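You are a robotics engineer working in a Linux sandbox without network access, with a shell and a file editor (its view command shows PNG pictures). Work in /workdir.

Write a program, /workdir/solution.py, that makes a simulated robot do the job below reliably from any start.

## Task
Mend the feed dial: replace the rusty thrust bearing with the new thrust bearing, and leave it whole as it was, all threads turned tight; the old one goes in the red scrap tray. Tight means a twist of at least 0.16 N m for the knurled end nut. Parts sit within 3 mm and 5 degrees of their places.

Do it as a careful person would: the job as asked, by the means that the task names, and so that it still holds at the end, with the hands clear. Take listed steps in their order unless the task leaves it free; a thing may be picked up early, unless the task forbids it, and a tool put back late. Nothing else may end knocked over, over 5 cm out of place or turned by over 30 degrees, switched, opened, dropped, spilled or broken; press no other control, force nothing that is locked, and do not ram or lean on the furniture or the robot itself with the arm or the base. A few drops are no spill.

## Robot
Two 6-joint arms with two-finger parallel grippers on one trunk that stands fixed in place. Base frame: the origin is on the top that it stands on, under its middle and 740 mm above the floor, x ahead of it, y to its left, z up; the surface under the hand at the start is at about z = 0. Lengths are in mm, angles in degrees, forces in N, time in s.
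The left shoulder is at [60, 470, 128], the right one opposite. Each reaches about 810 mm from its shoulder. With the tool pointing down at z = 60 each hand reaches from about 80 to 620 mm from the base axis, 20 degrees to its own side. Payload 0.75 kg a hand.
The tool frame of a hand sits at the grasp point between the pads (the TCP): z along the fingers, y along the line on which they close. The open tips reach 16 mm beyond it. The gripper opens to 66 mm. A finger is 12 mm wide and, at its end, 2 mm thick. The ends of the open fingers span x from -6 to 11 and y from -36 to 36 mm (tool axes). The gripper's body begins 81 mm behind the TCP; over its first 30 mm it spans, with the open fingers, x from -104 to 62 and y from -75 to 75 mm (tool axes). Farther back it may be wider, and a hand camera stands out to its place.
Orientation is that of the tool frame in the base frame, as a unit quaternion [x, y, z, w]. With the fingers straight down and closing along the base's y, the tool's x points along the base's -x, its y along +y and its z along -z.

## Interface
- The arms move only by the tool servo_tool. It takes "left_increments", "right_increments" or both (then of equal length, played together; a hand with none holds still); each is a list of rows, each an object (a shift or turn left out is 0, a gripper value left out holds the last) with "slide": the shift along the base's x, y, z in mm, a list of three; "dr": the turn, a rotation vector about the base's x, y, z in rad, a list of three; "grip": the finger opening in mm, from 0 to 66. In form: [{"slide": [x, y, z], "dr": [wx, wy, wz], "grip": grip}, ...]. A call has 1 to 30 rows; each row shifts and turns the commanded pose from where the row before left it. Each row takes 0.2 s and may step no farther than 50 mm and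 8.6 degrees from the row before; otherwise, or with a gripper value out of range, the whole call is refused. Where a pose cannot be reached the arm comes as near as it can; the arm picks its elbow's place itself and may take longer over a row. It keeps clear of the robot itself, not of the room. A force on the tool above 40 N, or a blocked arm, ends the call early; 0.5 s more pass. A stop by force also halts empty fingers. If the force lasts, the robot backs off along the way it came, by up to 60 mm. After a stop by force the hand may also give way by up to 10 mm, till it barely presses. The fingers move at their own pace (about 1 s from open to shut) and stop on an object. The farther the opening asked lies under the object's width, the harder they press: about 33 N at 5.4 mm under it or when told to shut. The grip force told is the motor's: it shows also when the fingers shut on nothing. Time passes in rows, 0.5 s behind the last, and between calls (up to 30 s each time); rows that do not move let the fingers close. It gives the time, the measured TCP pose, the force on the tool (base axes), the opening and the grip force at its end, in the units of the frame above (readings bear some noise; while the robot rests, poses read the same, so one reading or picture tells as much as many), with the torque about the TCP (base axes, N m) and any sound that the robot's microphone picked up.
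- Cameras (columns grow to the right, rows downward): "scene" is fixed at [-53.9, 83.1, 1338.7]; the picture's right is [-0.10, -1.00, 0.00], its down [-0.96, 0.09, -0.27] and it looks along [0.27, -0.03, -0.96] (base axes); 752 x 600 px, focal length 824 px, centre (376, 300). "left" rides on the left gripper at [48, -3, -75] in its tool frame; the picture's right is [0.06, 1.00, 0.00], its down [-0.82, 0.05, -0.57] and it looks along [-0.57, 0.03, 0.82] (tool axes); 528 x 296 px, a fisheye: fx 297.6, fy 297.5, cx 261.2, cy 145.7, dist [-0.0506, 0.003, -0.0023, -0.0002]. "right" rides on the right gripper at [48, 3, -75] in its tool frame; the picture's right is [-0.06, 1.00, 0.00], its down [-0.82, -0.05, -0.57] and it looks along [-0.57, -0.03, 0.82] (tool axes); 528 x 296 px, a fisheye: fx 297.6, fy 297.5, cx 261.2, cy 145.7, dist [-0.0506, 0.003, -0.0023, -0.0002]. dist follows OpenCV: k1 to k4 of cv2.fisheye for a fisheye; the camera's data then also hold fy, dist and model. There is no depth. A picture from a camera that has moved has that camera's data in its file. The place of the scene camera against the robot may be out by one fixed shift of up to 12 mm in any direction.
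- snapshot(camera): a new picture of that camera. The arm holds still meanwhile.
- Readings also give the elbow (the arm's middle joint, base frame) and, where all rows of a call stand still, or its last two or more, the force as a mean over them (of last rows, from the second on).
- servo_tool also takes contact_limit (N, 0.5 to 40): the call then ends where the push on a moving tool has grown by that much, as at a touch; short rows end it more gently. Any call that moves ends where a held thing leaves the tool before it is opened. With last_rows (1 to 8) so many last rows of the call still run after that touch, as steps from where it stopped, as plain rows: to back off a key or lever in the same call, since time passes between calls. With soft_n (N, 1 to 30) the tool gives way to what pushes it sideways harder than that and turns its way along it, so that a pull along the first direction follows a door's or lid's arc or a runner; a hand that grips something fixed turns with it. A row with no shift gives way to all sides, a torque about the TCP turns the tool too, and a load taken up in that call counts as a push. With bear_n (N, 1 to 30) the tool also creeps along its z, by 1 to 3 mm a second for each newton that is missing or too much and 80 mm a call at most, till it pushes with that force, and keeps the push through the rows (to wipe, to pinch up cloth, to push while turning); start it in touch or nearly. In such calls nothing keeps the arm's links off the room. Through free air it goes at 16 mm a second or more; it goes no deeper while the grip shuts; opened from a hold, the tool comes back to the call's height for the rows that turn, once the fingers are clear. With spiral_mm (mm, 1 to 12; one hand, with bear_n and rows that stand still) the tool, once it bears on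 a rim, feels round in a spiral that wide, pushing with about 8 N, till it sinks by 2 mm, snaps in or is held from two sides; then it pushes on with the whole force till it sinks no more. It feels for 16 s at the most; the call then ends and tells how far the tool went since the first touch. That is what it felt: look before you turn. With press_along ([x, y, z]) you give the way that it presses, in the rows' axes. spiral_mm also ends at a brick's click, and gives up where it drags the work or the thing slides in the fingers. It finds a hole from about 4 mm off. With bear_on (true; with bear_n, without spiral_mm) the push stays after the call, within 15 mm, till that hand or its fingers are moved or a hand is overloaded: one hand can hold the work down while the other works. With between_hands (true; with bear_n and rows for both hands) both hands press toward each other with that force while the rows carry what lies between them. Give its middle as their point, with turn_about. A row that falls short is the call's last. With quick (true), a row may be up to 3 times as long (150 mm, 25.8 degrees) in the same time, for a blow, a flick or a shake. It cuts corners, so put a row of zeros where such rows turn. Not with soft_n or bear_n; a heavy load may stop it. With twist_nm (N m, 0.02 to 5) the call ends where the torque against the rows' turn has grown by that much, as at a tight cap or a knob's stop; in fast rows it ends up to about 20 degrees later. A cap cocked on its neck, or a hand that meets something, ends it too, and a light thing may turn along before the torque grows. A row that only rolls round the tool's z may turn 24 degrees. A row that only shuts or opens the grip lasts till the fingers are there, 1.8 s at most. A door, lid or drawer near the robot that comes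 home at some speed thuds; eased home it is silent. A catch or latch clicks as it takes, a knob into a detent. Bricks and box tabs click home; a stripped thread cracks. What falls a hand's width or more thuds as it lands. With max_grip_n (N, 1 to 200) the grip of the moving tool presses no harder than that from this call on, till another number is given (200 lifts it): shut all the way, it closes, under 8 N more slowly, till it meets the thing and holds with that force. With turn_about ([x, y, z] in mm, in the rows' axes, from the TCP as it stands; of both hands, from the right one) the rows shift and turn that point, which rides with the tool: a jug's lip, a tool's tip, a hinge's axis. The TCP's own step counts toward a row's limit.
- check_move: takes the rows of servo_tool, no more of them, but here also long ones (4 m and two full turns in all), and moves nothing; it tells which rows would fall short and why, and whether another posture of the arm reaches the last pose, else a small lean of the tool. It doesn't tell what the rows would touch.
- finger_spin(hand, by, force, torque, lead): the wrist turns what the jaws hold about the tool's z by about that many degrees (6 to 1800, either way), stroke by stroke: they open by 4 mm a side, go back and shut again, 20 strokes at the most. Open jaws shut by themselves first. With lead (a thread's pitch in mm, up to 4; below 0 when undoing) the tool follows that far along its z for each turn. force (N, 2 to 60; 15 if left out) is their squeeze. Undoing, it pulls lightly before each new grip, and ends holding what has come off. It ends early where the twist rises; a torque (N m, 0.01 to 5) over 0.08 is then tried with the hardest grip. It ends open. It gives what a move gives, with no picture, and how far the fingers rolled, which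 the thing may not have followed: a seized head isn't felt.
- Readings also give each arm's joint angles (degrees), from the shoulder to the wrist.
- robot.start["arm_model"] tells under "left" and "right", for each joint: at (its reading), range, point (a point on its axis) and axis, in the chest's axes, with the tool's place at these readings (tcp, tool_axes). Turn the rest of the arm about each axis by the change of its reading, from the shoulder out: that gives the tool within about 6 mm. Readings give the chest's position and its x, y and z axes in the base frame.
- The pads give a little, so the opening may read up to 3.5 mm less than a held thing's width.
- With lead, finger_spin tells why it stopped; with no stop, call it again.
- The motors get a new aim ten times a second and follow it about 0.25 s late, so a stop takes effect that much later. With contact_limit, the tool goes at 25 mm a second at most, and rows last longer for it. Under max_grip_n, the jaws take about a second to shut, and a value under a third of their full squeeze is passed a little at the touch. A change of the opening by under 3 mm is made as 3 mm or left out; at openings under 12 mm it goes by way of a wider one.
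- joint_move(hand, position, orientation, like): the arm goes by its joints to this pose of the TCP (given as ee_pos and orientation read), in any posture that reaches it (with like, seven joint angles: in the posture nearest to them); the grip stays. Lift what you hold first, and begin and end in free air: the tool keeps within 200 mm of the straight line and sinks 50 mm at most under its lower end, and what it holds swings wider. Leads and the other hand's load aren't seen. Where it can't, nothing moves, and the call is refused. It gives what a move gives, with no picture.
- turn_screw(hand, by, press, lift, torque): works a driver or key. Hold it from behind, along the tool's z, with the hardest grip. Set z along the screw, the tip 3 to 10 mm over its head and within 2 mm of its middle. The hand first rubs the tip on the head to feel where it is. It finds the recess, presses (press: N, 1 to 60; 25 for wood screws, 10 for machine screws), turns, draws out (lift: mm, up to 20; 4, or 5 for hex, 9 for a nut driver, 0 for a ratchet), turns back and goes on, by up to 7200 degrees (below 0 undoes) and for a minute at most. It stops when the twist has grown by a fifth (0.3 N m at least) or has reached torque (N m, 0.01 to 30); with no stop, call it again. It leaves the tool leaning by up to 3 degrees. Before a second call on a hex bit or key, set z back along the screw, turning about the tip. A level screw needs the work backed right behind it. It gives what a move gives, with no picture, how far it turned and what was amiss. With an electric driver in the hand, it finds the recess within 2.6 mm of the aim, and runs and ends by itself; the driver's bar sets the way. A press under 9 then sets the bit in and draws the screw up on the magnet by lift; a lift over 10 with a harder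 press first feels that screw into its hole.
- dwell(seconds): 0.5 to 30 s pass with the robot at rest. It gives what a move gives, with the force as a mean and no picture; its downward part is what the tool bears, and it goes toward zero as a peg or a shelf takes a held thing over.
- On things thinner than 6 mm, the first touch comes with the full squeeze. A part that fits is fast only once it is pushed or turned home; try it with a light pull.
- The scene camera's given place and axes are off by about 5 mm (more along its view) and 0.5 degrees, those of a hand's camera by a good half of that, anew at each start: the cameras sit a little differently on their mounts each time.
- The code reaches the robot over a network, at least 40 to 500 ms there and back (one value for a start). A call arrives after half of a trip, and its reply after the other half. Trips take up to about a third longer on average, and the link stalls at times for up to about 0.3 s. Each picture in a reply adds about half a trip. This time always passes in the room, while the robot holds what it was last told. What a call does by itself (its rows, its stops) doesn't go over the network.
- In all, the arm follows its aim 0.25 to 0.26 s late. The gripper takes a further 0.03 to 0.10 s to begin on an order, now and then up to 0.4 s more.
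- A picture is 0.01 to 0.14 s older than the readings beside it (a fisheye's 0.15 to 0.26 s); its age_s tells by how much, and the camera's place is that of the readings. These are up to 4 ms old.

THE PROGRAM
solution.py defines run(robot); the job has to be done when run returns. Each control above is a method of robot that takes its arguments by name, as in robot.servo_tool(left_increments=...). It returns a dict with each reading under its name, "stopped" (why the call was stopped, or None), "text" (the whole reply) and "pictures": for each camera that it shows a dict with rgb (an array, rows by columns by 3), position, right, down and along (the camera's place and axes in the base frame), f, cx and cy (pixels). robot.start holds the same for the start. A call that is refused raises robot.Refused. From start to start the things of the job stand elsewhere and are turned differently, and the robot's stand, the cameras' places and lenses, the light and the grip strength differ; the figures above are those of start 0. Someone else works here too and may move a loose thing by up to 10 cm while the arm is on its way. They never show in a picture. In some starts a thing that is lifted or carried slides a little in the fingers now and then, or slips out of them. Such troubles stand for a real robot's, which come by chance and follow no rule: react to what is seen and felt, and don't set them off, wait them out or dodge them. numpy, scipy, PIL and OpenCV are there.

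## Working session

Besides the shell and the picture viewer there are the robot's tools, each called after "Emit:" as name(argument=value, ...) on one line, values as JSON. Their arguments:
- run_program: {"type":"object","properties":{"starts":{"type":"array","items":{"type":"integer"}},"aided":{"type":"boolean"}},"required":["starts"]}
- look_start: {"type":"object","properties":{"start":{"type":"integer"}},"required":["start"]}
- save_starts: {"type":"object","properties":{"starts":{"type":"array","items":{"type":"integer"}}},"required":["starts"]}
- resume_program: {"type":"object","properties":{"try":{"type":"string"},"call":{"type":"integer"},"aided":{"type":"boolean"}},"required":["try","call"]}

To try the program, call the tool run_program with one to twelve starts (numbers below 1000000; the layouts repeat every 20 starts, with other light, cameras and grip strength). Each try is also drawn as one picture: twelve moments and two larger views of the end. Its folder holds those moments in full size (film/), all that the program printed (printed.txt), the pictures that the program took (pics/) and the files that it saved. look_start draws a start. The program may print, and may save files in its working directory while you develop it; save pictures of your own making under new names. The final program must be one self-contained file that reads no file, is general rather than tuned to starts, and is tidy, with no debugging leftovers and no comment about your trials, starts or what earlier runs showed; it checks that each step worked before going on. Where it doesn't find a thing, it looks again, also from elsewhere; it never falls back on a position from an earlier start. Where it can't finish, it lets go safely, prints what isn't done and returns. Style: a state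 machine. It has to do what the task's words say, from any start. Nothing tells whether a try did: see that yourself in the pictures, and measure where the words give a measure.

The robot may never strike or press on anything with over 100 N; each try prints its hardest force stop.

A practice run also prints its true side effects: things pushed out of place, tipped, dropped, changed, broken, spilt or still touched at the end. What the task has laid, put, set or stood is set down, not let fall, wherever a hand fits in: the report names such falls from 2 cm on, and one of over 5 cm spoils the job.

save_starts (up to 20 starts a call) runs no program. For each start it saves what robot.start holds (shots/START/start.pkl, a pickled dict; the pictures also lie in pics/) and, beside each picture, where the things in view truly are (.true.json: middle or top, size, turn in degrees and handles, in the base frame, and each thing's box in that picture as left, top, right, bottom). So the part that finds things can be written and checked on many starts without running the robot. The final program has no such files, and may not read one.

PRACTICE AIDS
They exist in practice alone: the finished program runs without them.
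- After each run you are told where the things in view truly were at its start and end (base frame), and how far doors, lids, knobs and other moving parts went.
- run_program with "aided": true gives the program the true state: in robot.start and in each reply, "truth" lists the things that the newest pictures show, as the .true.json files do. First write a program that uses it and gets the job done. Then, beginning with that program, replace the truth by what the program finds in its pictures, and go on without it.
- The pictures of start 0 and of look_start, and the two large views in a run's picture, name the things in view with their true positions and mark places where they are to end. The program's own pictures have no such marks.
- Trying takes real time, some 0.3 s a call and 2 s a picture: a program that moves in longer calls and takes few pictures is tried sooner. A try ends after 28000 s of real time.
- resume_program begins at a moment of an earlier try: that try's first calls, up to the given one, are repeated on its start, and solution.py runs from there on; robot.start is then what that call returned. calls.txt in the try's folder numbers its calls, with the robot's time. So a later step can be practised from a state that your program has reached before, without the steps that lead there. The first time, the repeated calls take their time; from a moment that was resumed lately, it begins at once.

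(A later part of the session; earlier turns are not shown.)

View /workdir/runs/051_start335/film.png

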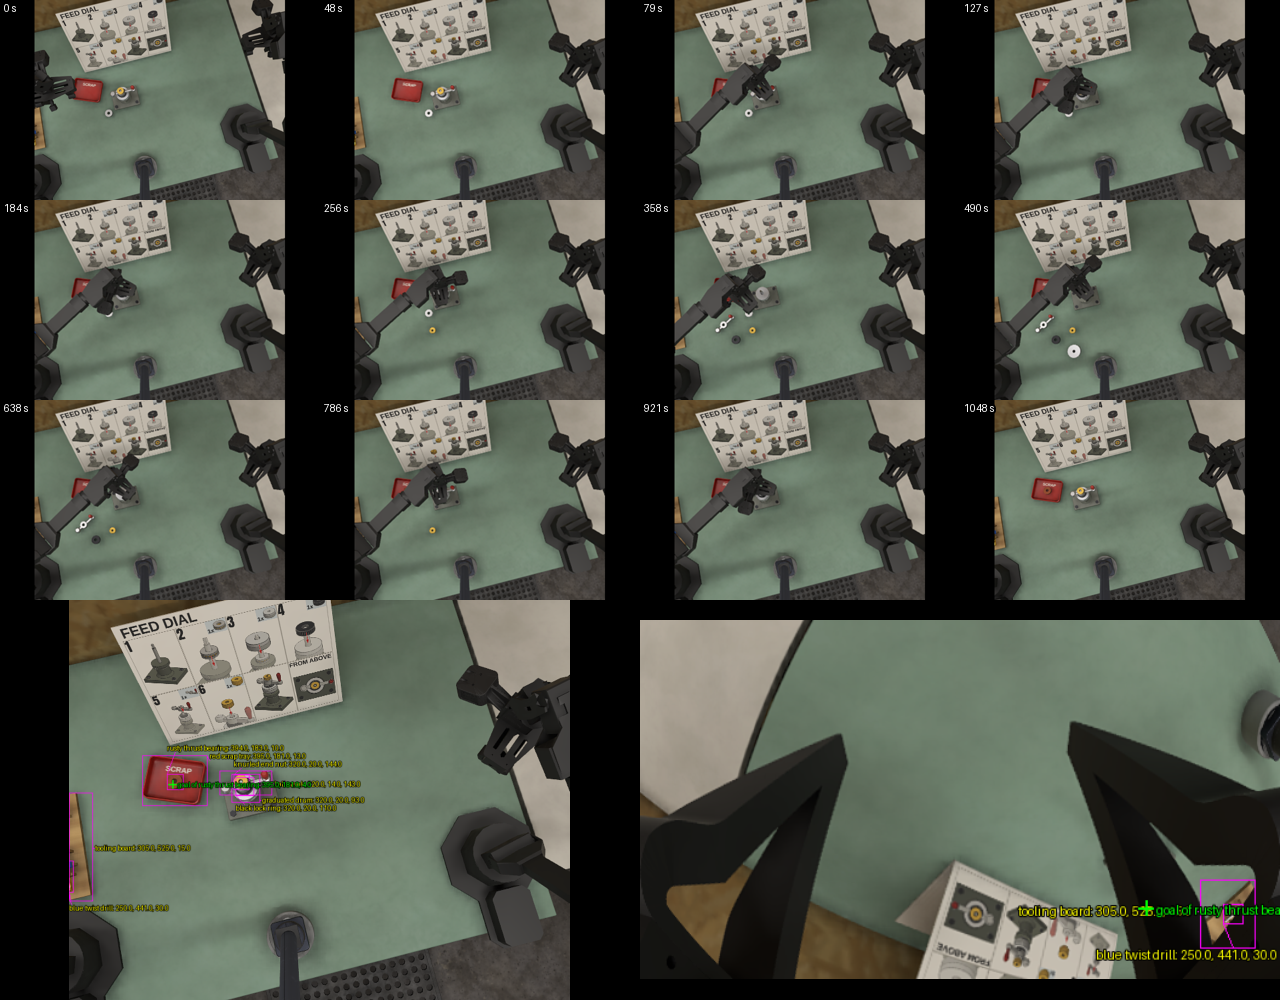

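```bash
cd /workdir && ls runs/051_start335 && ls runs/051_start335/pics | wc -l && head -5 runs/051_start335/calls.txt && cat dev/harness.py && cat dev/stub.sh && cat src/40_parts.py
```

```text
calls.txt
film
film.png
pics
printed.txt
solution.py
182
1 4.7 s servo_tool
2 5.6 s servo_tool
3 7.8 s servo_tool
4 8.7 s servo_tool
5 8.9 s snapshot
"""dev only: tracing, pickling for resume"""
import sys,time; sys.path.insert(0,'/workdir/dev')
import lib
from lib import *
D=lambda g:np.r_[g[:3],np.degrees(g[3:])]
def notes(r): return [t for t in r['text'].split('\n') if t.strip() and not t.startswith(('left_','right_','chest','clock')) and 'allow a turn' not in t and 'stops so far' not in t]
class Rec:
    def __init__(s,robot,n=0): s.r=robot; s.start=robot.start; s.Refused=robot.Refused; s.n=n; s.last=robot.start; s.truth=robot.start.get('truth',[]); s.out=open('trace.txt','w')
    def __getattr__(s,n):
        f=getattr(s.r,n)
        def g(**k):
            r=f(**k); s.n+=1; s.last={**s.last,**r}
            if n=='snapshot': s.truth=r.get('truth',[])
            elif notes(r) or r['stopped']: T('   note',r['stopped'],[x[:160] for x in notes(r)])
            return r
        return g
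R=None
def T(*a): print(f'#{R.n}',*a,file=R.out,flush=True)
class P(pickle.Pickler):
    def persistent_id(s,o): return 'robot' if isinstance(o,Rec) else None
class U(pickle.Unpickler):
    def persistent_load(s,p): return R
def near(a):
    L=R.last; return ''
def tr(name):
    key={'rusty bearing':'rusty','new bearing':'new thr','drum':'drum','lock ring':'lock ring','crank':'crank','end nut':'end nut'}[name]
    for t in R.truth:
        if key in t['name'] and 'centre' in t: return (t['centre'],t['yaw'],t['tilt'])
def wrapm(cls,name,after):
    f=getattr(cls,name)
    def g(self,*a,**k):
        r=f(self,*a,**k); after(self,r,*a,**k); return r
    setattr(cls,name,g)
def hook():
    SH={id(v):k for k,v in vars(lib).items() if isinstance(v,Shape)}
    def learn(b,r,s): T('   learn share %.2f n %d'%(s.share,s.count),'innov',D(s.doubt@s.weight))
    wrapm(Belief,'learn',learn)
    wrapm(Belief,'loosen',lambda b,r,side:T('   loosen',side,sys._getframe(2).f_code.co_name))
    def sight(b,s,pic,shape,guess,*a,**k):
        if s.share<.55 and sys._getframe(2).f_code.co_name!='<genexpr>' and pic.dist is not None and 'find_' not in sys._getframe(2).f_code.co_qualname+sys._getframe(3).f_code.co_qualname and 'sight_part' not in sys._getframe(2).f_code.co_qualname: T('   POOR',SH.get(id(shape),'whole'),'%.2f n %d'%(s.share,s.count),D(s.doubt@s.weight))
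    wrapm(Belief,'sight',sight)
    def ml(a,r,p):
        q=a.pose@a.load.in_hand; T('   load',a.load.name,'in hand',a.load.in_hand[:3,3],'tilt',np.degrees(a.load.in_hand[:2,2]),'at',q[:3,3],'yaw %.1f'%yaw_of(q),'true',tr(a.load.name))
    wrapm(Arm,'measure_load',ml)
    def play(a,r,rows,**k):
        s=np.sum([x.get('slide',[0,0,0]) for x in rows],0); d=np.degrees(np.sum([x.get('dr',[0,0,0]) for x in rows],0)); L=R.last
        T(' ',a.side[0],sys._getframe(2).f_code.co_name,sys._getframe(3).f_code.co_name,len(rows),s.round(1),'rz %.0f'%d[2],'->',a.pose[:3,3].round(1),'yaw %.0f lean %.1f'%(a.yaw,lean_of(a.pose)),'F',L[a.side+'_force'],'tw %.2f w %.1f'%(-L[a.side+'_wrist_torque'][2],a.width),k or '')
    wrapm(Arm,'play',play)
    wrapm(Bench,'sight_on_dial',lambda b,r,p,part,*a,**k:T('   on dial',part.name,r,'z %.1f yaw %.1f'%(part.on_dial[2,3],yaw_of(part.on_dial)),tr(part.name)))
    wrapm(Bench,'sight_on_table',lambda b,r,p,part,*a:T('   on table',part.name,r,'pitch',part.pitch,part.on_table[:3,3],'%.1f'%yaw_of(part.on_table),tr(part.name)))
    wrapm(Bench,'leads',lambda b,r,p,part:T('   leads',part.name,sorted((round(l.doubt),l.pose[:2,3].round().tolist()) for l in r)[:3],tr(part.name)))
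    wrapm(Bench,'find_close',lambda b,r,p,part:T('   close',part.name,r,part.where.name,'pitch',part.pitch,part.on_table[:3,3],'%.0f'%yaw_of(part.on_table),tr(part.name)))
    wrapm(Bench,'sight_tray',lambda b,r,p:T('   tray',r,b.tray[:2,3] if r else '',[t.get('top') for t in R.truth if 'tray' in t['name']]))
    wrapm(Bench,'sight_part',lambda b,r,p,part,*a,**k:r is None and 'find_' not in sys._getframe(2).f_code.co_name and 'at_rest' not in sys._getframe(2).f_code.co_name and T('   POOR',part.name))
    wrapm(Bench,'calibrate',lambda b,r,a:T('   calibrated',a.side,'dial',b.belief['dial'],tr('end nut')))
    def rs(b,r,a): np.save(f'scale_{R.n:04d}.npy',sum(r)); T('   scale views',len(r),tr('drum'))
    wrapm(Bench,'read_scale',rs)
    def un(p,r,pic,pose):
        import copy; q=copy.copy(pic); q.rgb=pic.rgb.astype(np.uint8); q.smooth=None; pickle.dump((q,pose,tr('drum')),open(f'view_{R.n:04d}.pkl','wb'))
    wrapm(Part,'unrolled',un)
    tb=lib.turn_between
    def tb2(a,b):
        r=tb(a,b); T('   turn_between %.1f %.2f'%r,tr('drum')); return r
    lib.turn_between=tb2
    enter=Job.enter
    def e(job,state):
        if state is not State.CHOOSE:
            T('====',state.name,job.part and job.part.name,'t',R.last['clock'])
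            with open(f'job_{R.n:04d}.pkl','wb') as f: P(f).dump((job,state))
            if job.stop and job.stop(job,state): return State.DONE
        try: return enter(job,state)
        except Exception as x: T('!!!!',repr(x)); raise
    Job.enter=e; Job.stop=None
for c in list(vars(lib).values()):
    if isinstance(c,type) and c.__module__=='builtins' and c.__name__ in vars(lib): c.__module__='lib'
def go(robot,run=None,call=0,stop=None,first=None):
    global R
    R=Rec(robot,call); hook(); Job.stop=staticmethod(stop) if stop else None
    if run is None: job,state=Job(R),State.SURVEY
    else:
        job,state=U(open(f'/workdir/runs/{run}/job_{call:04d}.pkl','rb')).load(); upgrade(job)
    if first: state=first(job) or State.CHOOSE
    t=time.process_time(); job.run(state); print('calls',R.n,'clock',R.last['clock'],'cpu %.0f'%(time.process_time()-t))
    return job
def load(run,call=None):
    fs=sorted(glob.glob(f'/workdir/runs/{run}/job_*.pkl')); f=[x for x in fs if call is None or int(x[-8:-4])<=call][-1]
    return U(open(f,'rb')).load()[0]
def data(run,call):
    snaps=[int(l.split()[0]) for l in open(f'/workdir/runs/{run}/calls.txt') if 'snapshot' in l]
    fs=[f for f in sorted(glob.glob(f'/workdir/runs/{run}/pics/*.png'),key=lambda f:int(f.split('/')[-1].split('_')[0])) if '/000_' not in f]
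    f=fs[snaps.index(call)+len(fs)-len(snaps)]; d=json.load(open(f[:-3]+'json')); d['rgb']=cv2.imread(f)[...,::-1].copy(); d['side']=f.split('_')[-1][:-4]; return d
class Replay:
    def __init__(s,d): s.d=d
    def snapshot(s,camera): return {'pictures':{camera:s.d}}
def relook(job,d):
    a=[a for a in job.bench.arms if a.side==d['side']][0]; a.robot=Replay(d); p=Picture(d)
    a.angles=a.chain.solve(p.told@inverse(a.told_mount)); return a
def calls(run,pat): return [int(l.split()[0][1:]) for l in open(f'/workdir/runs/{run}/trace.txt') if pat in l]
def upgrade(job):
    """old pickles -> present classes"""
    b=job.bench; r=R
    class Fake: pass
    import lib
    A=lib.Arm; lib.Arm=lambda *a:None
    fresh=Bench(None); lib.Arm=A
    for p,q in zip(b.parts,fresh.parts):
        keep={k:v for k,v in vars(p).items() if k in ('seat','where','on_dial','on_table','in_hand','gripped','floor','pitch','identified','false_leads','left_at')}
        p.__dict__.clear(); p.__dict__.update(vars(q)); p.__dict__.update(keep)
        if 'left_at' not in keep and p.in_hand is not None: p.left_at=p.on_table
    for a in b.arms: a.__dict__.setdefault('mount_share',1.0); a.__dict__.setdefault('mishaps',0); a.__dict__.setdefault('failed_grasps',[]); a.chain.limits[4,0]=np.radians(20)
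    b.__dict__.setdefault('dial_found',True); job.__dict__.setdefault('inspected',True); job.__dict__.setdefault('scale',[]); job.__dict__.setdefault('aligned',False)
    return job
_load=load
def load(run,call=None): return upgrade(_load(run,call))
#!/bin/bash
# stub.sh [RUN CALL]
cat > /workdir/solution.py <<E
import sys; sys.path.insert(0,'/workdir/dev')
import harness
def run(robot):
    harness.go(robot${1:+,'$1',$2}${3:+,$3})
E
FLANGE, SHOULDER, SPINDLE_TOP = 70.0, 133.0, 148.0
PITCH = 1.25
THREAD_LENGTH = 7.5


class Where(Enum):
    SPINDLE = auto()
    HAND = auto()
    TABLE = auto()
    TRAY = auto()
    LOST = auto()


class Finish(Enum):
    """Tint of a surface, and half the logarithm of its brightness against the table's."""
    STEEL = (0.0, 0.02, 0.08)
    BLACK = (0.0, 0.05, -0.33)
    RUST = (0.52, -0.3, -0.15)
    BRASS = (0.12, -0.7, 0.08)


TILTS = (-46, -20, -10, 0, 10, 20, 34)  # of the hand about its closing line; beyond them it meets the table


class Part:
    """A part of the dial, and what is known of its whereabouts.

    Standing, it is gripped at the height `pad[1]`, `pad[0]` along the fingers' width. After a fall
    it may lie turned about its y by one of `pitches`; it is then gripped by `handle` (point, width).
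    """

    def __init__(self, name, shape, finish, level, pad, keeps_yaw=False, pitches=(90,), handle=None):
        self.name, self.shape, self.finish, self.pad, self.keeps_yaw = name, shape, finish, pad, keeps_yaw
        self.radius, self.height = shape.walls[0][2], shape.rings[0][2] or shape.rings[1][2]
        self.span = max(np.hypot(x, y) + radius for x, y, radius, _, _ in shape.solids)
        self.round = self.span < self.radius + 1
        self.pitches, self.handle = pitches, handle or (self.height / 2 * EZ, 2 * self.radius)
        self.seat = frame(level * EZ)
        self.where = Where.SPINDLE
        self.on_dial = self.seat
        self.on_table, self.floor, self.pitch = frame(), 0.0, 0
        self.identified, self.false_leads = True, []
        self.in_hand = self.gripped = self.left_at = None

    @property
    def seated(self):
        miss = gap(self.on_dial, self.seat)
        return abs(miss[2]) < 2.5 and (self.round or abs(np.degrees(miss[5])) < 3.5)

    @property
    def possible_pitches(self):
        return (0,) if self.left_at is None else (0, *self.pitches)

    @property
    def width(self):
        return self.handle[1] if self.pitch else 2 * self.radius

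    @property
    def opening(self):
        return min(66.0, self.width + 16)

    def fills(self, width):
        return abs(width + 0.7 - self.width) < 3.5

    def rest(self, pitch):
        """How it lies on the table at a pitch; on its side, a handle off the axis droops to the table."""
        height = {0: 0, 90: self.radius, 180: self.height}[abs(pitch)]
        return shifted(pitched(pitch), height * EZ) @ upright(0, 0 if self.round else 5 * np.sign(pitch))

    def at_rest(self, pose, floor):
        """The pose and the pitch in which the part comes to rest from a pose."""
        axis = pose[:3, 2]
        ahead = unit(axis * (1, 1, 0) if self.round and abs(axis[2]) < 0.7 else np.cross(pose[:3, 1], EZ))
        pitch = (0, 90, 180, -90)[round(np.degrees(np.arctan2(axis @ ahead, axis[2])) / 90) % 4]
        return upright((*pose[:2, 3], floor), np.degrees(np.arctan2(ahead[1], ahead[0]))) @ self.rest(pitch), pitch

    def lay(self, pose, floor):
        (self.on_table, self.pitch), self.floor = self.at_rest(pose, floor), floor

    def grip_point(self, pitch):
        return self.handle[0] if pitch else self.pad[1] * EZ

    def grasp(self, yaw, tilt=0.0, pitch=0):
        """The hand's pose in the part's frame, with the pads across its middle."""
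        level = frame(self.grip_point(pitch), self.rest(pitch)[:3, :3].T)
        return level @ hand_pose(0.06 * abs(tilt) * EZ, yaw) @ pitched(tilt) @ frame((-self.pad[0], 0, -10))

    def grasps(self, tilts=(0,), pitch=0):
        yaws = (0, 180) if abs(pitch) == 90 else range(0, 360, 15) if self.round else (90, 270)
        return [self.grasp(yaw, tilt, pitch) for tilt in tilts for yaw in yaws]

    def attitude(self, in_hand):
        """The rest, as near to standing as the hand's tilt allows, in which to put the part down; and its pitch."""
        standing = np.degrees(np.arctan2(in_hand[0, 2], -in_hand[2, 2]))
        tilts = wrap(standing + np.array([0, 90, -90, 180]))
        tilt = next(tilt for tilt in tilts if TILTS[0] - 15 < tilt < TILTS[-1] + 15)
        pose = hand_pose((0, 0, 0), 0) @ pitched(np.clip(tilt, TILTS[0], TILTS[-1])) @ in_hand
        rest, pitch = self.at_rest(pose, 0)
        return frame((rest[2, 3] + 0.25 * abs(wrap(np.degrees(np.arccos(pose[2, 2] * 0.9999)), 90))) * EZ,
                     pose[:3, :3]), pitch

    def face(self, picture, pose):
        """The colours of the upper face, or of the side where that is up."""
        height = self.height * (0.6 + 0.4 * pose[2, 2])
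        return np.vstack([colours_round(picture, pose, radius, height)
                          for radius in (self.radius / 2 + 3, self.radius - 2.5)])

    def unrolled(self, picture, pose):
        """The marks on the lower side, by height and angle: their weights times their 0th, 1st and 2nd power."""
        outward = circle(720)
        points = carry(pose, self.radius * outward + np.arange(2, 14, 0.5)[:, None, None] * EZ)
        pixels = picture.project(points)
        facing = (unit(picture.pose[:3, 3] - points) * (outward @ pose[:3, :3].T)).sum(2)
        shade = np.log(picture.sample(pixels, picture.rgb).mean(2) + 12)
        marks = shade - gaussian_filter1d(shade, 8, mode="wrap")
        return np.maximum(facing - 0.4 * facing.max(), 0) * picture.shows(pixels) * marks ** np.arange(3)[:, None, None]

    def by_its_scale(self, picture, pose):
        """The pose, or the same one turned end over end: whichever has the ticks of a scale round its foot."""
        def ticks(end):
            outward = circle(200)
            points = carry(end, self.radius * outward + np.array([2.5, 3.5, 4.5])[:, None, None] * EZ)
            pixels = picture.project(points)
            facing = (unit(picture.pose[:3, 3] - points[1]) * (outward @ end[:3, :3].T)).sum(1)
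            seen = (facing > 0.6 * facing.max()) & picture.shows(pixels[1])
            shade = np.log(picture.sample(pixels, picture.rgb).mean((0, 2)) + 12)
            return abs(2 * shade - np.roll(shade, 2) - np.roll(shade, -2))[seen].sum() / (seen.sum() + 1)
        return max(pose, pose @ shifted(pitched(180), self.height * EZ), key=ticks)

    def has_its_finish(self, picture, pose):
        handle = colours_round(picture, pose @ frame(self.handle[0]), 2, -10)
        if not self.round and is_red(handle).sum() < len(handle) / 2:
            return False
        face = self.face(picture, pose)
        ground = colours_round(picture, frame((*pose[:2, 3], 0)), self.radius + 14)
        if min(len(face), len(ground)) < 6:
            return False
        face, ground = np.median(face, axis=0), np.median(ground, axis=0)
        if face.min() > 235:  # glare, as only bright metal gives it
            return self.finish in (Finish.STEEL, Finish.BRASS)
        seen = np.r_[tint(face), 0.5 * np.log((face.sum() + 1) / (ground.sum() + 1))]
        return min(Finish, key=lambda finish: norm(seen - finish.value)) is self.finish


def turn_between(before, after):
    """The likeliest turn, in degrees, between two lists of unrolled views, and how well they agree at it."""
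    if not (before and after):
        return 0.0, 0.0
    products = np.fft.irfft((np.fft.rfft(sum(before)).conj() * np.fft.rfft(sum(after))[::-1]).sum(1))
    variance = abs(products[0] * products[2])
    agreement = products[1] / np.sqrt(variance + 0.02 * variance.max() + 1e-12)
    turns = wrap(np.linspace(0, 360, len(agreement), endpoint=False))
    best = np.argmax(agreement - abs(turns) / 1500)
    return turns[best], agreement[best]
```

```bash
cd /workdir && dev/stub.sh && cat solution.py && cat dev/tr.sh dev/sum.py dev/t30.py
```

```text
import sys; sys.path.insert(0,'/workdir/dev')
import harness
def run(robot):
    harness.go(robot)
#!/bin/bash
# tr.sh RUN from to [grep -v pattern]
awk -v a=$2 -v b=$3 '{n=substr($1,2)+0} n>=a&&n<=b' /workdir/runs/$1/trace.txt | grep -v "${4:-learn share}" | sed -e 's/  */ /g' -e 's/\[ /[/g' -e 's/ \]/]/g' -e 's/ rz -\?0 / /' -e 's/ move / /' | cut -c1-${W:-150}
import sys,glob,re
for f in sorted(glob.glob(f'/workdir/runs/{sys.argv[1]}_start*/trace.txt')):
    L=open(f).read().split('\n'); print('##',f.split('/')[-2],'poor',sum('POOR' in l for l in L), ' '.join(l.split()[0]+':'+l.split()[2][:4]+'.'+l.split()[3][:3] for l in L if '====' in l) if len(sys.argv)>2 else '')
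    for i,l in enumerate(L):
        if '!!!!' in l or 'note' in l and 'torque grew' not in l: print('  ',l[:170])
    print('   tw',[re.search(r'tw (\S+)',L[i+1]).group(1) for i,l in enumerate(L) if 'torque grew' in l])
import sys; sys.path.insert(0,'/workdir/dev')
from harness import *
run=sys.argv[1]
ims=[]
for c in map(int,sys.argv[2:]):
    d=data(run,c); im=np.ascontiguousarray(d['rgb']); cv2.putText(im,str(c),(3,14),0,.5,(255,255,0)); 
    if im.shape[0]!=296: im=cv2.resize(im,(528,296))
    ims.append(im)
sheet(ims,3)
```

Emit:
run_program(starts=[329,330,335,336,339], aided=true)

```text
start 329: the program ran to its end; ended at 1128 s after 796 calls; force stops 0; side effects: none; picture: runs/052_start329/film.png
truly, at the start (base frame, mm): new thrust bearing middle [299.0, -82.0, 6.0], turned 66.0 degrees; graduated drum middle [370.0, -30.0, 93.0], turned -90.0 degrees; black lock ring middle [370.0, -30.0, 110.0], turned -90.0 degrees; ball crank middle [370.0, -36.0, 143.0], turned -90.0 degrees; knurled end nut middle [370.0, -30.0, 144.0], turned -90.0 degrees; red scrap tray top [149.0, 41.0, 4.0], turned -122.0 degrees; red scrap tray middle [149.0, 41.0, 13.0], turned 58.0 degrees; feed dial leaflet middle [582.0, -8.0, 133.0], turned -78.0 degrees; blue twist drill middle [300.0, 391.0, 30.0], turned -90.0 degrees
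truly, at the end (base frame, mm): new thrust bearing middle [370.0, -30.0, 76.0], turned -139.0 degrees; graduated drum middle [370.0, -30.0, 93.0], turned -91.0 degrees; black lock ring middle [370.0, -30.0, 110.0], turned -91.0 degrees; ball crank middle [370.0, -36.0, 143.0], turned -90.0 degrees; knurled end nut middle [370.0, -30.0, 144.0], turned -140.0 degrees; rusty thrust bearing middle [147.0, 37.0, 10.0], turned -15.0 degrees; red scrap tray top [146.0, 38.0, 4.0], turned -122.0 degrees; red bar stop middle [309.0, 447.0, 30.0], turned -90.0 degrees; blue twist drill middle [300.0, 391.0, 30.0], turned -90.0 degrees; green countersink middle [309.0, 503.0, 30.0], turned -90.0 degrees; yellow center drill middle [310.0, 559.0, 30.0], turned -90.0 degrees; tooling board middle [355.0, 475.0, 15.0], turned -90.0 degrees; bronze reducing sleeve middle [438.0, 447.0, 30.0], turned -90.0 degrees; bronze reducing sleeve middle [438.0, 391.0, 30.0], turned -90.0 degrees; bronze reducing sleeve middle [438.0, 503.0, 30.0], turned -90.0 degrees; bronze reducing sleeve middle [438.0, 559.0, 30.0], turned -90.0 degrees
PULL_OFF: the crank has slipped out of the fingers
PICK_UP: the new bearing is not seen where it was
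The feed dial has its new bearing, the nut is tight, and the old bearing is in the tray.
calls 796 clock 1127.6 cpu 91

start 330: the program ran to its end; ended at 956 s after 689 calls; force stops 0; side effects: none; picture: runs/052_start330/film.png
truly, at the start (base frame, mm): new thrust bearing middle [202.0, 66.0, 6.0], turned 152.0 degrees; graduated drum middle [320.0, -30.0, 93.0], turned -90.0 degrees; black lock ring middle [320.0, -30.0, 110.0], turned -90.0 degrees; ball crank middle [320.0, -36.0, 143.0], turned -90.0 degrees; knurled end nut middle [320.0, -30.0, 144.0], turned -90.0 degrees; rusty thrust bearing middle [320.0, -30.0, 76.0], turned -90.0 degrees; red scrap tray top [391.0, 215.0, 4.0], turned 98.0 degrees; feed dial leaflet middle [509.0, -136.0, 133.0], turned -81.0 degrees; red scrap tray middle [391.0, 215.0, 13.0], turned -82.0 degrees; blue twist drill middle [250.0, 391.0, 30.0], turned -90.0 degrees; bronze reducing sleeve middle [388.0, 391.0, 30.0], turned -90.0 degrees; red bar stop middle [259.0, 447.0, 30.0], turned -90.0 degrees; bronze reducing sleeve middle [388.0, 447.0, 30.0], turned -90.0 degrees
truly, at the end (base frame, mm): new thrust bearing middle [320.0, -30.0, 76.0], turned 92.0 degrees; graduated drum middle [320.0, -30.0, 93.0], turned -90.0 degrees; black lock ring middle [320.0, -30.0, 110.0], turned -90.0 degrees; ball crank middle [320.0, -36.0, 143.0], turned -90.0 degrees; knurled end nut middle [320.0, -30.0, 144.0], turned -17.0 degrees; rusty thrust bearing middle [392.0, 218.0, 10.0], turned 0.0 degrees; red scrap tray top [391.0, 215.0, 4.0], turned 98.0 degrees; red bar stop middle [259.0, 447.0, 30.0], turned -90.0 degrees; blue twist drill middle [250.0, 391.0, 30.0], turned -90.0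 degrees; green countersink middle [259.0, 503.0, 30.0], turned -90.0 degrees; yellow center drill middle [261.0, 559.0, 30.0], turned -90.0 degrees; tooling board middle [305.0, 475.0, 15.0], turned -90.0 degrees; bronze reducing sleeve middle [388.0, 447.0, 30.0], turned -90.0 degrees; bronze reducing sleeve middle [388.0, 391.0, 30.0], turned -90.0 degrees; bronze reducing sleeve middle [388.0, 503.0, 30.0], turned -90.0 degrees; bronze reducing sleeve middle [388.0, 559.0, 30.0], turned -90.0 degrees
The feed dial has its new bearing, the nut is tight, and the old bearing is in the tray.
calls 689 clock 955.5 cpu 89

start 335: the program ran to its end; ended at 1017 s after 642 calls; force stops 0; side effects: none; picture: runs/052_start335/film.png
truly, at the start (base frame, mm): new thrust bearing middle [269.0, 108.0, 6.0], turned 29.0 degrees; graduated drum middle [320.0, 20.0, 93.0], turned -90.0 degrees; black lock ring middle [320.0, 20.0, 110.0], turned -90.0 degrees; ball crank middle [320.0, 14.0, 143.0], turned -90.0 degrees; knurled end nut middle [320.0, 20.0, 144.0], turned -90.0 degrees; rusty thrust bearing middle [320.0, 20.0, 76.0], turned -90.0 degrees; red scrap tray top [395.0, 181.0, 4.0], turned 69.0 degrees; red scrap tray middle [395.0, 181.0, 13.0], turned -111.0 degrees; blue twist drill middle [250.0, 441.0, 30.0], turned -90.0 degrees; bronze reducing sleeve middle [388.0, 441.0, 30.0], turned -90.0 degrees; red bar stop middle [259.0, 497.0, 30.0], turned -90.0 degrees; feed dial leaflet middle [585.0, -29.0, 133.0], turned -89.0 degrees; bronze reducing sleeve middle [388.0, 497.0, 30.0], turned -90.0 degrees
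truly, at the end (base frame, mm): graduated drum middle [320.0, 20.0, 93.0], turned -89.0 degrees; black lock ring middle [320.0, 20.0, 110.0], turned -86.0 degrees; ball crank middle [320.0, 14.0, 143.0], turned -90.0 degrees; knurled end nut middle [320.0, 20.0, 144.0], turned -16.0 degrees; rusty thrust bearing middle [392.0, 183.0, 10.0], turned -45.0 degrees; red scrap tray top [395.0, 181.0, 4.0], turned 69.0 degrees; blue twist drill middle [250.0, 441.0, 30.0], turned -90.0 degrees; red bar stop middle [259.0, 497.0, 30.0], turned -90.0 degrees; bronze reducing sleeve middle [388.0, 441.0, 30.0], turned -90.0 degrees; bronze reducing sleeve middle [388.0, 497.0, 30.0], turned -90.0 degrees; tooling board middle [305.0, 525.0, 15.0], turned -90.0 degrees; bronze reducing sleeve middle [388.0, 553.0, 30.0], turned -90.0 degrees; red scrap tray middle [395.0, 181.0, 13.0], turned -111.0 degrees
The feed dial has its new bearing, the nut is tight, and the old bearing is in the tray.
calls 642 clock 1017.2 cpu 76

start 336: the program ran to its end; ended at 1430 s after 811 calls; force stops 0; side effects: none; picture: runs/052_start336/film.png
truly, at the start (base frame, mm): new thrust bearing middle [269.0, 3.0, 6.0], turned -60.0 degrees; graduated drum middle [370.0, -30.0, 93.0], turned -90.0 degrees; black lock ring middle [370.0, -30.0, 110.0], turned -90.0 degrees; ball crank middle [370.0, -36.0, 143.0], turned -90.0 degrees; knurled end nut middle [370.0, -30.0, 144.0], turned -90.0 degrees; red scrap tray top [323.0, 147.0, 4.0], turned -110.0 degrees; red scrap tray middle [323.0, 147.0, 13.0], turned 70.0 degrees; blue twist drill middle [300.0, 391.0, 30.0], turned -90.0 degrees; feed dial leaflet middle [604.0, 78.0, 133.0], turned -93.0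 degrees; bronze reducing sleeve middle [438.0, 391.0, 30.0], turned -90.0 degrees; red bar stop middle [309.0, 447.0, 30.0], turned -90.0 degrees; bronze reducing sleeve middle [438.0, 447.0, 30.0], turned -90.0 degrees; tooling board middle [355.0, 475.0, 15.0], turned -90.0 degrees; green countersink middle [309.0, 503.0, 30.0], turned -90.0 degrees
truly, at the end (base frame, mm): new thrust bearing middle [370.0, -30.0, 76.0], turned -60.0 degrees; graduated drum middle [370.0, -30.0, 93.0], turned -91.0 degrees; black lock ring middle [370.0, -30.0, 110.0], turned -80.0 degrees; ball crank middle [370.0, -36.0, 143.0], turned -89.0 degrees; knurled end nut middle [370.0, -30.0, 144.0], turned 143.0 degrees; rusty thrust bearing middle [325.0, 149.0, 10.0], turned -62.0 degrees; red scrap tray top [323.0, 147.0, 4.0], turned -110.0 degrees; red bar stop middle [309.0, 447.0, 30.0], turned -90.0 degrees; blue twist drill middle [300.0, 391.0, 30.0], turned -90.0 degrees; green countersink middle [309.0, 503.0, 30.0], turned -90.0 degrees; tooling board middle [355.0, 475.0, 15.0], turned -90.0 degrees; bronze reducing sleeve middle [438.0, 447.0, 30.0], turned -90.0 degrees; bronze reducing sleeve middle [438.0, 391.0, 30.0], turned -90.0 degrees; red scrap tray middle [323.0, 147.0, 13.0], turned 70.0 degrees
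PULL_OFF: the rusty bearing has slipped out of the fingers
PUT_ON: the drum has slipped out of the fingers
PICK_UP: the end nut is not seen where it was
The feed dial has its new bearing, the nut is tight, and the old bearing is in the tray.
calls 811 clock 1429.9 cpu 118

start 339: the program ran to its end; ended at 1301 s after 759 calls; force stops 0; side effects: none; picture: runs/052_start339/film.png
truly, at the start (base frame, mm): new thrust bearing middle [293.0, 19.0, 6.0], turned 177.0 degrees; graduated drum middle [370.0, -80.0, 93.0], turned -90.0 degrees; black lock ring middle [370.0, -80.0, 110.0], turned -90.0 degrees; ball crank middle [370.0, -86.0, 143.0], turned -90.0 degrees; knurled end nut middle [370.0, -80.0, 144.0], turned -90.0 degrees; red scrap tray top [241.0, 165.0, 4.0], turned -45.0 degrees; red scrap tray middle [241.0, 165.0, 13.0], turned 135.0 degrees; feed dial leaflet middle [571.0, -137.0, 133.0], turned -99.0 degrees; blue twist drill middle [300.0, 341.0, 30.0], turned -90.0 degrees; bronze reducing sleeve middle [438.0, 341.0, 30.0], turned -90.0 degrees; red bar stop middle [309.0, 397.0, 30.0], turned -90.0 degrees; bronze reducing sleeve middle [438.0, 397.0, 30.0], turned -90.0 degrees
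truly, at the end (base frame, mm): new thrust bearing middle [370.0, -80.0, 76.0], turned 118.0 degrees; graduated drum middle [370.0, -80.0, 93.0], turned -90.0 degrees; black lock ring middle [370.0, -80.0, 110.0], turned -90.0 degrees; ball crank middle [370.0, -86.0, 143.0], turned -90.0 degrees; knurled end nut middle [370.0, -80.0, 144.0], turned 6.0 degrees; rusty thrust bearing middle [243.0, 165.0, 10.0], turned -105.0 degrees; red scrap tray top [241.0, 165.0, 4.0], turned -45.0 degrees; red bar stop middle [309.0, 397.0, 30.0], turned -90.0 degrees; green countersink middle [309.0, 453.0, 30.0], turned -90.0 degrees; blue twist drill middle [300.0, 341.0, 30.0], turned -90.0 degrees; yellow center drill middle [311.0, 509.0, 30.0], turned -90.0 degrees; tooling board middle [355.0, 425.0, 15.0], turned -90.0 degrees; bronze reducing sleeve middle [438.0, 453.0, 30.0], turned -90.0 degrees; bronze reducing sleeve middle [438.0, 397.0, 30.0], turned -90.0 degrees; bronze reducing sleeve middle [438.0, 509.0, 30.0], turned -90.0 degrees; bronze reducing sleeve middle [438.0, 341.0, 30.0], turned -90.0 degrees
IDENTIFY: the new bearing is not seen from close by
IDENTIFY: the new bearing is not seen from close by
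The feed dial has its new bearing, the nut is tight, and the old bearing is in the tray.
calls 759 clock 1300.5 cpu 103
```

```bash
cd /workdir && python dev/sum.py 052 x; for s in 335 336; do echo == $s; grep -n "lock ring" runs/052_start$s/trace.txt | sed -e 's/  */ /g' | cut -c1-190; done
```

```text
## 052_start329 poor 24 #0:SURV.Non #14:SEAR.Non #17:IDEN.new #23:UNSC.end #132:PARK.end #145:PULL.cra #163:RECO.cra #168:SEAR.cra #172:INSP.cra #181:PULL.cra #206:PARK.cra #218:PULL.loc #239:PARK.loc #249:NOTE.dru #259:PULL.dru #285:PARK.dru #295:PULL.rus #322:SCRA.rus #333:PICK.new #343:RECO.new #357:SEAR.new #369:IDEN.new #375:PICK.new #389:PUT_.new #429:PICK.dru #446:PUT_.dru #486:ALIG.dru #522:ALIG.dru #531:PICK.loc #545:PUT_.loc #580:PICK.cra #597:PUT_.cra #627:PICK.end #641:PUT_.end #666:TIGH.end #784:INSP.end #794:FINI.end
   #163    note stopped in row 1 (right hand): the held thing left the tool; the commanded pose is now the measured one ['stopped in row 1 (right hand): the held thing left 
   #163 !!!! Setback('the crank has slipped out of the fingers')
   #343 !!!! Setback('the new bearing is not seen where it was')
   #391    note None ['right hand out of reach, approached as far as the arm can: row 1 (row 1: the arm is stretched; short by 4.0 mm and 7.0 degrees)']
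   tw ['0.33', '0.18']
## 052_start330 poor 45 #0:SURV.Non #14:SEAR.Non #46:IDEN.new #52:UNSC.end #162:PARK.end #173:PULL.cra #191:PARK.cra #201:PULL.loc #218:PARK.loc #229:NOTE.dru #239:PULL.dru #265:PARK.dru #275:PULL.rus #296:PARK.rus #307:PICK.rus #327:SCRA.rus #337:PICK.new #355:PUT_.new #393:PICK.dru #405:PUT_.dru #441:ALIG.dru #450:PICK.loc #462:PUT_.loc #490:PICK.cra #503:PUT_.cra #533:PICK.end #546:PUT_.end #578:TIGH.end #677:INSP.end #687:FINI.end
   #575    note stopped in row 3 (right hand): it sank and bears again, or is held from two sides; the commanded pose is now the measured one ['the right tool went since the
   tw ['0.33', '0.34']
## 052_start335 poor 9 #0:SURV.Non #14:SEAR.Non #17:IDEN.new #23:UNSC.end #124:PARK.end #135:PULL.cra #152:PARK.cra #163:PULL.loc #183:PARK.loc #193:NOTE.dru #203:PULL.dru #223:PARK.dru #233:PULL.rus #259:SCRA.rus #271:PICK.new #284:PUT_.new #325:PICK.dru #337:PUT_.dru #373:ALIG.dru #402:ALIG.dru #411:PICK.loc #423:PUT_.loc #451:PICK.cra #464:PUT_.cra #494:PICK.end #508:PUT_.end #528:TIGH.end #630:INSP.end #640:FINI.end
   tw ['0.38', '0.25']
## 052_start336 poor 105 #0:SURV.Non #14:SEAR.Non #17:IDEN.new #23:UNSC.end #123:PARK.end #134:PULL.cra #157:PARK.cra #168:PULL.loc #192:PARK.loc #203:NOTE.dru #213:PULL.dru #234:PARK.dru #246:PULL.rus #264:RECO.rus #272:SEAR.rus #276:INSP.rus #285:PULL.rus #311:PARK.rus #323:PICK.rus #354:SCRA.rus #365:PICK.new #383:PUT_.new #426:PICK.dru #441:PUT_.dru #442:RECO.dru #454:SEAR.dru #458:IDEN.dru #464:PICK.dru #481:PUT_.dru #519:ALIG.dru #528:PICK.loc #543:PUT_.loc #580:PICK.cra #594:PUT_.cra #628:PICK.end #636:RECO.end #649:SEAR.end #653:IDEN.end #659:PICK.end #671:PUT_.end #695:TIGH.end #799:INSP.end #809:FINI.end
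   #264    note stopped in row 3 (right hand): the held thing left the tool; the commanded pose is now the measured one ['stopped in row 3 (right hand): the held thing left 
   #264 !!!! Setback('the rusty bearing has slipped out of the fingers')
   #442    note stopped in row 1 (right hand): the held thing left the tool; the commanded pose is now the measured one ['stopped in row 1 (right hand): the held thing left 
   #442 !!!! Setback('the drum has slipped out of the fingers')
   #636 !!!! Setback('the end nut is not seen where it was')
   tw ['0.34', '0.30']
## 052_start339 poor 36 #0:SURV.Non #19:SEAR.Non #22:IDEN.new #34:RECO.new #40:SEAR.new #43:IDEN.new #55:RECO.new #62:SEAR.new #68:IDEN.new #74:INSP.end #83:UNSC.end #195:PARK.end #205:PULL.cra #226:PARK.cra #237:PULL.loc #260:PARK.loc #270:NOTE.dru #280:PULL.dru #305:PARK.dru #315:PULL.rus #340:PARK.rus #351:PICK.rus #381:SCRA.rus #392:PICK.new #416:PUT_.new #460:PICK.dru #483:PUT_.dru #520:ALIG.dru #529:PICK.loc #543:PUT_.loc #577:PICK.cra #589:PUT_.cra #620:PICK.end #633:PUT_.end #658:TIGH.end #747:INSP.end #757:FINI.end
   #34 !!!! Setback('the new bearing is not seen from close by')
   #55 !!!! Setback('the new bearing is not seen from close by')
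   #447    note stopped in row 3 (right hand): it sank and bears again, or is held from two sides; the commanded pose is now the measured one ['the right tool went since the
   tw ['0.37', '0.26']
== 335
208:#163 ==== PULL_OFF lock ring t 274.9
216:#167 on dial lock ring True z 104.0 yaw 0.0 ([320.0, 20.0, 110.0], -90.0, 0)
233:#183 ==== PARK lock ring t 303.5
236:#186 load lock ring in hand [ 1.92 -0.04 21.66] tilt [-0.23 -0.04] at [167.14 189.94 59.99] yaw 0.2 true ([169.0, 188.0, 67.0], -86.0, 0)
244:#193 on table lock ring True pitch 0 [167.03 187.76 0. ] 0.1 ([169.0, 186.0, 6.0], -86.0, 0)
529:#411 ==== PICK_UP lock ring t 649.9
534:#415 on table lock ring True pitch 0 [166.18 187.57 0. ] 0.1 ([169.0, 186.0, 6.0], -86.0, 0)
538:#418 on table lock ring True pitch 0 [166.64 187.32 0. ] 0.1 ([169.0, 186.0, 6.0], -86.0, 0)
542:#421 on table lock ring True pitch 0 [166.65 187.28 0. ] 0.1 ([169.0, 186.0, 6.0], -86.0, 0)
545:#423 ==== PUT_ON lock ring t 670.9
548:#426 load lock ring in hand [ 2.61 0.06 19. ] tilt [-0.31 -0.13] at [358.01 47.31 182.34] yaw -0.4 true ([360.0, 49.0, 188.0], -87.0, 0)
552:#429 load lock ring in hand [ 2.63 0.03 18.99] tilt [-0.29 -0.13] at [271.12 0.12 187.14] yaw 0.4 true ([273.0, 0.0, 193.0], -86.0, 1)
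560:#435 load lock ring in hand [ 2.57 0.06 19. ] tilt [-0.31 -0.13] at [318.06 19.72 158.66] yaw 0.1 true ([321.0, 19.0, 165.0], -86.0, 1)
579:#451 on dial lock ring True z 104.0 yaw 0.2 ([320.0, 20.0, 110.0], -86.0, 0)
== 336
210:#168 ==== PULL_OFF lock ring t 312.7
217:#172 on dial lock ring True z 104.0 yaw 0.0 ([370.0, -30.0, 110.0], -90.0, 0)
238:#192 ==== PARK lock ring t 350.9
241:#195 load lock ring in hand [ 3.12 -0.05 19.07] tilt [ 0.25 -0.19] at [ 253.87 -210.23 56.25] yaw -40.3 true ([257.0, -214.0, 61.0], -125.0, 0)
250:#203 on table lock ring True pitch 0 [ 258.39 -203.79 0. ] -40.3 ([261.0, -208.0, 6.0], -125.0, 0)
684:#528 ==== PICK_UP lock ring t 914.9
689:#532 on table lock ring True pitch 0 [ 258.77 -203.6 0. ] -40.3 ([261.0, -208.0, 6.0], -125.0, 0)
693:#535 on table lock ring True pitch 0 [ 258.53 -203.57 0. ] -40.3 ([261.0, -208.0, 6.0], -125.0, 0)
699:#540 on table lock ring True pitch 0 [ 258.63 -203.64 0. ] -40.3 ([261.0, -208.0, 6.0], -125.0, 0)
703:#543 ==== PUT_ON lock ring t 942.8
706:#546 load lock ring in hand [ 2.36 0.11 21.02] tilt [-0.34 -0.03] at [318.61 -10.87 180.97] yaw 0.3 true ([320.0, -16.0, 187.0], -84.0, 0)
710:#549 load lock ring in hand [ 2.39 -0.11 21. ] tilt [-0.37 -0.06] at [394.58 -66.88 183.08] yaw 0.4 true ([396.0, -72.0, 190.0], -84.0, 0)
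720:#558 load lock ring in hand [ 2.47 -0.1 21.02] tilt [-0.35 -0.06] at [367.77 -25.56 156.66] yaw 0.3 true ([369.0, -30.0, 163.0], -80.0, 0)
744:#580 on dial lock ring True z 104.0 yaw 0.2 ([370.0, -30.0, 110.0], -80.0, 0)
```

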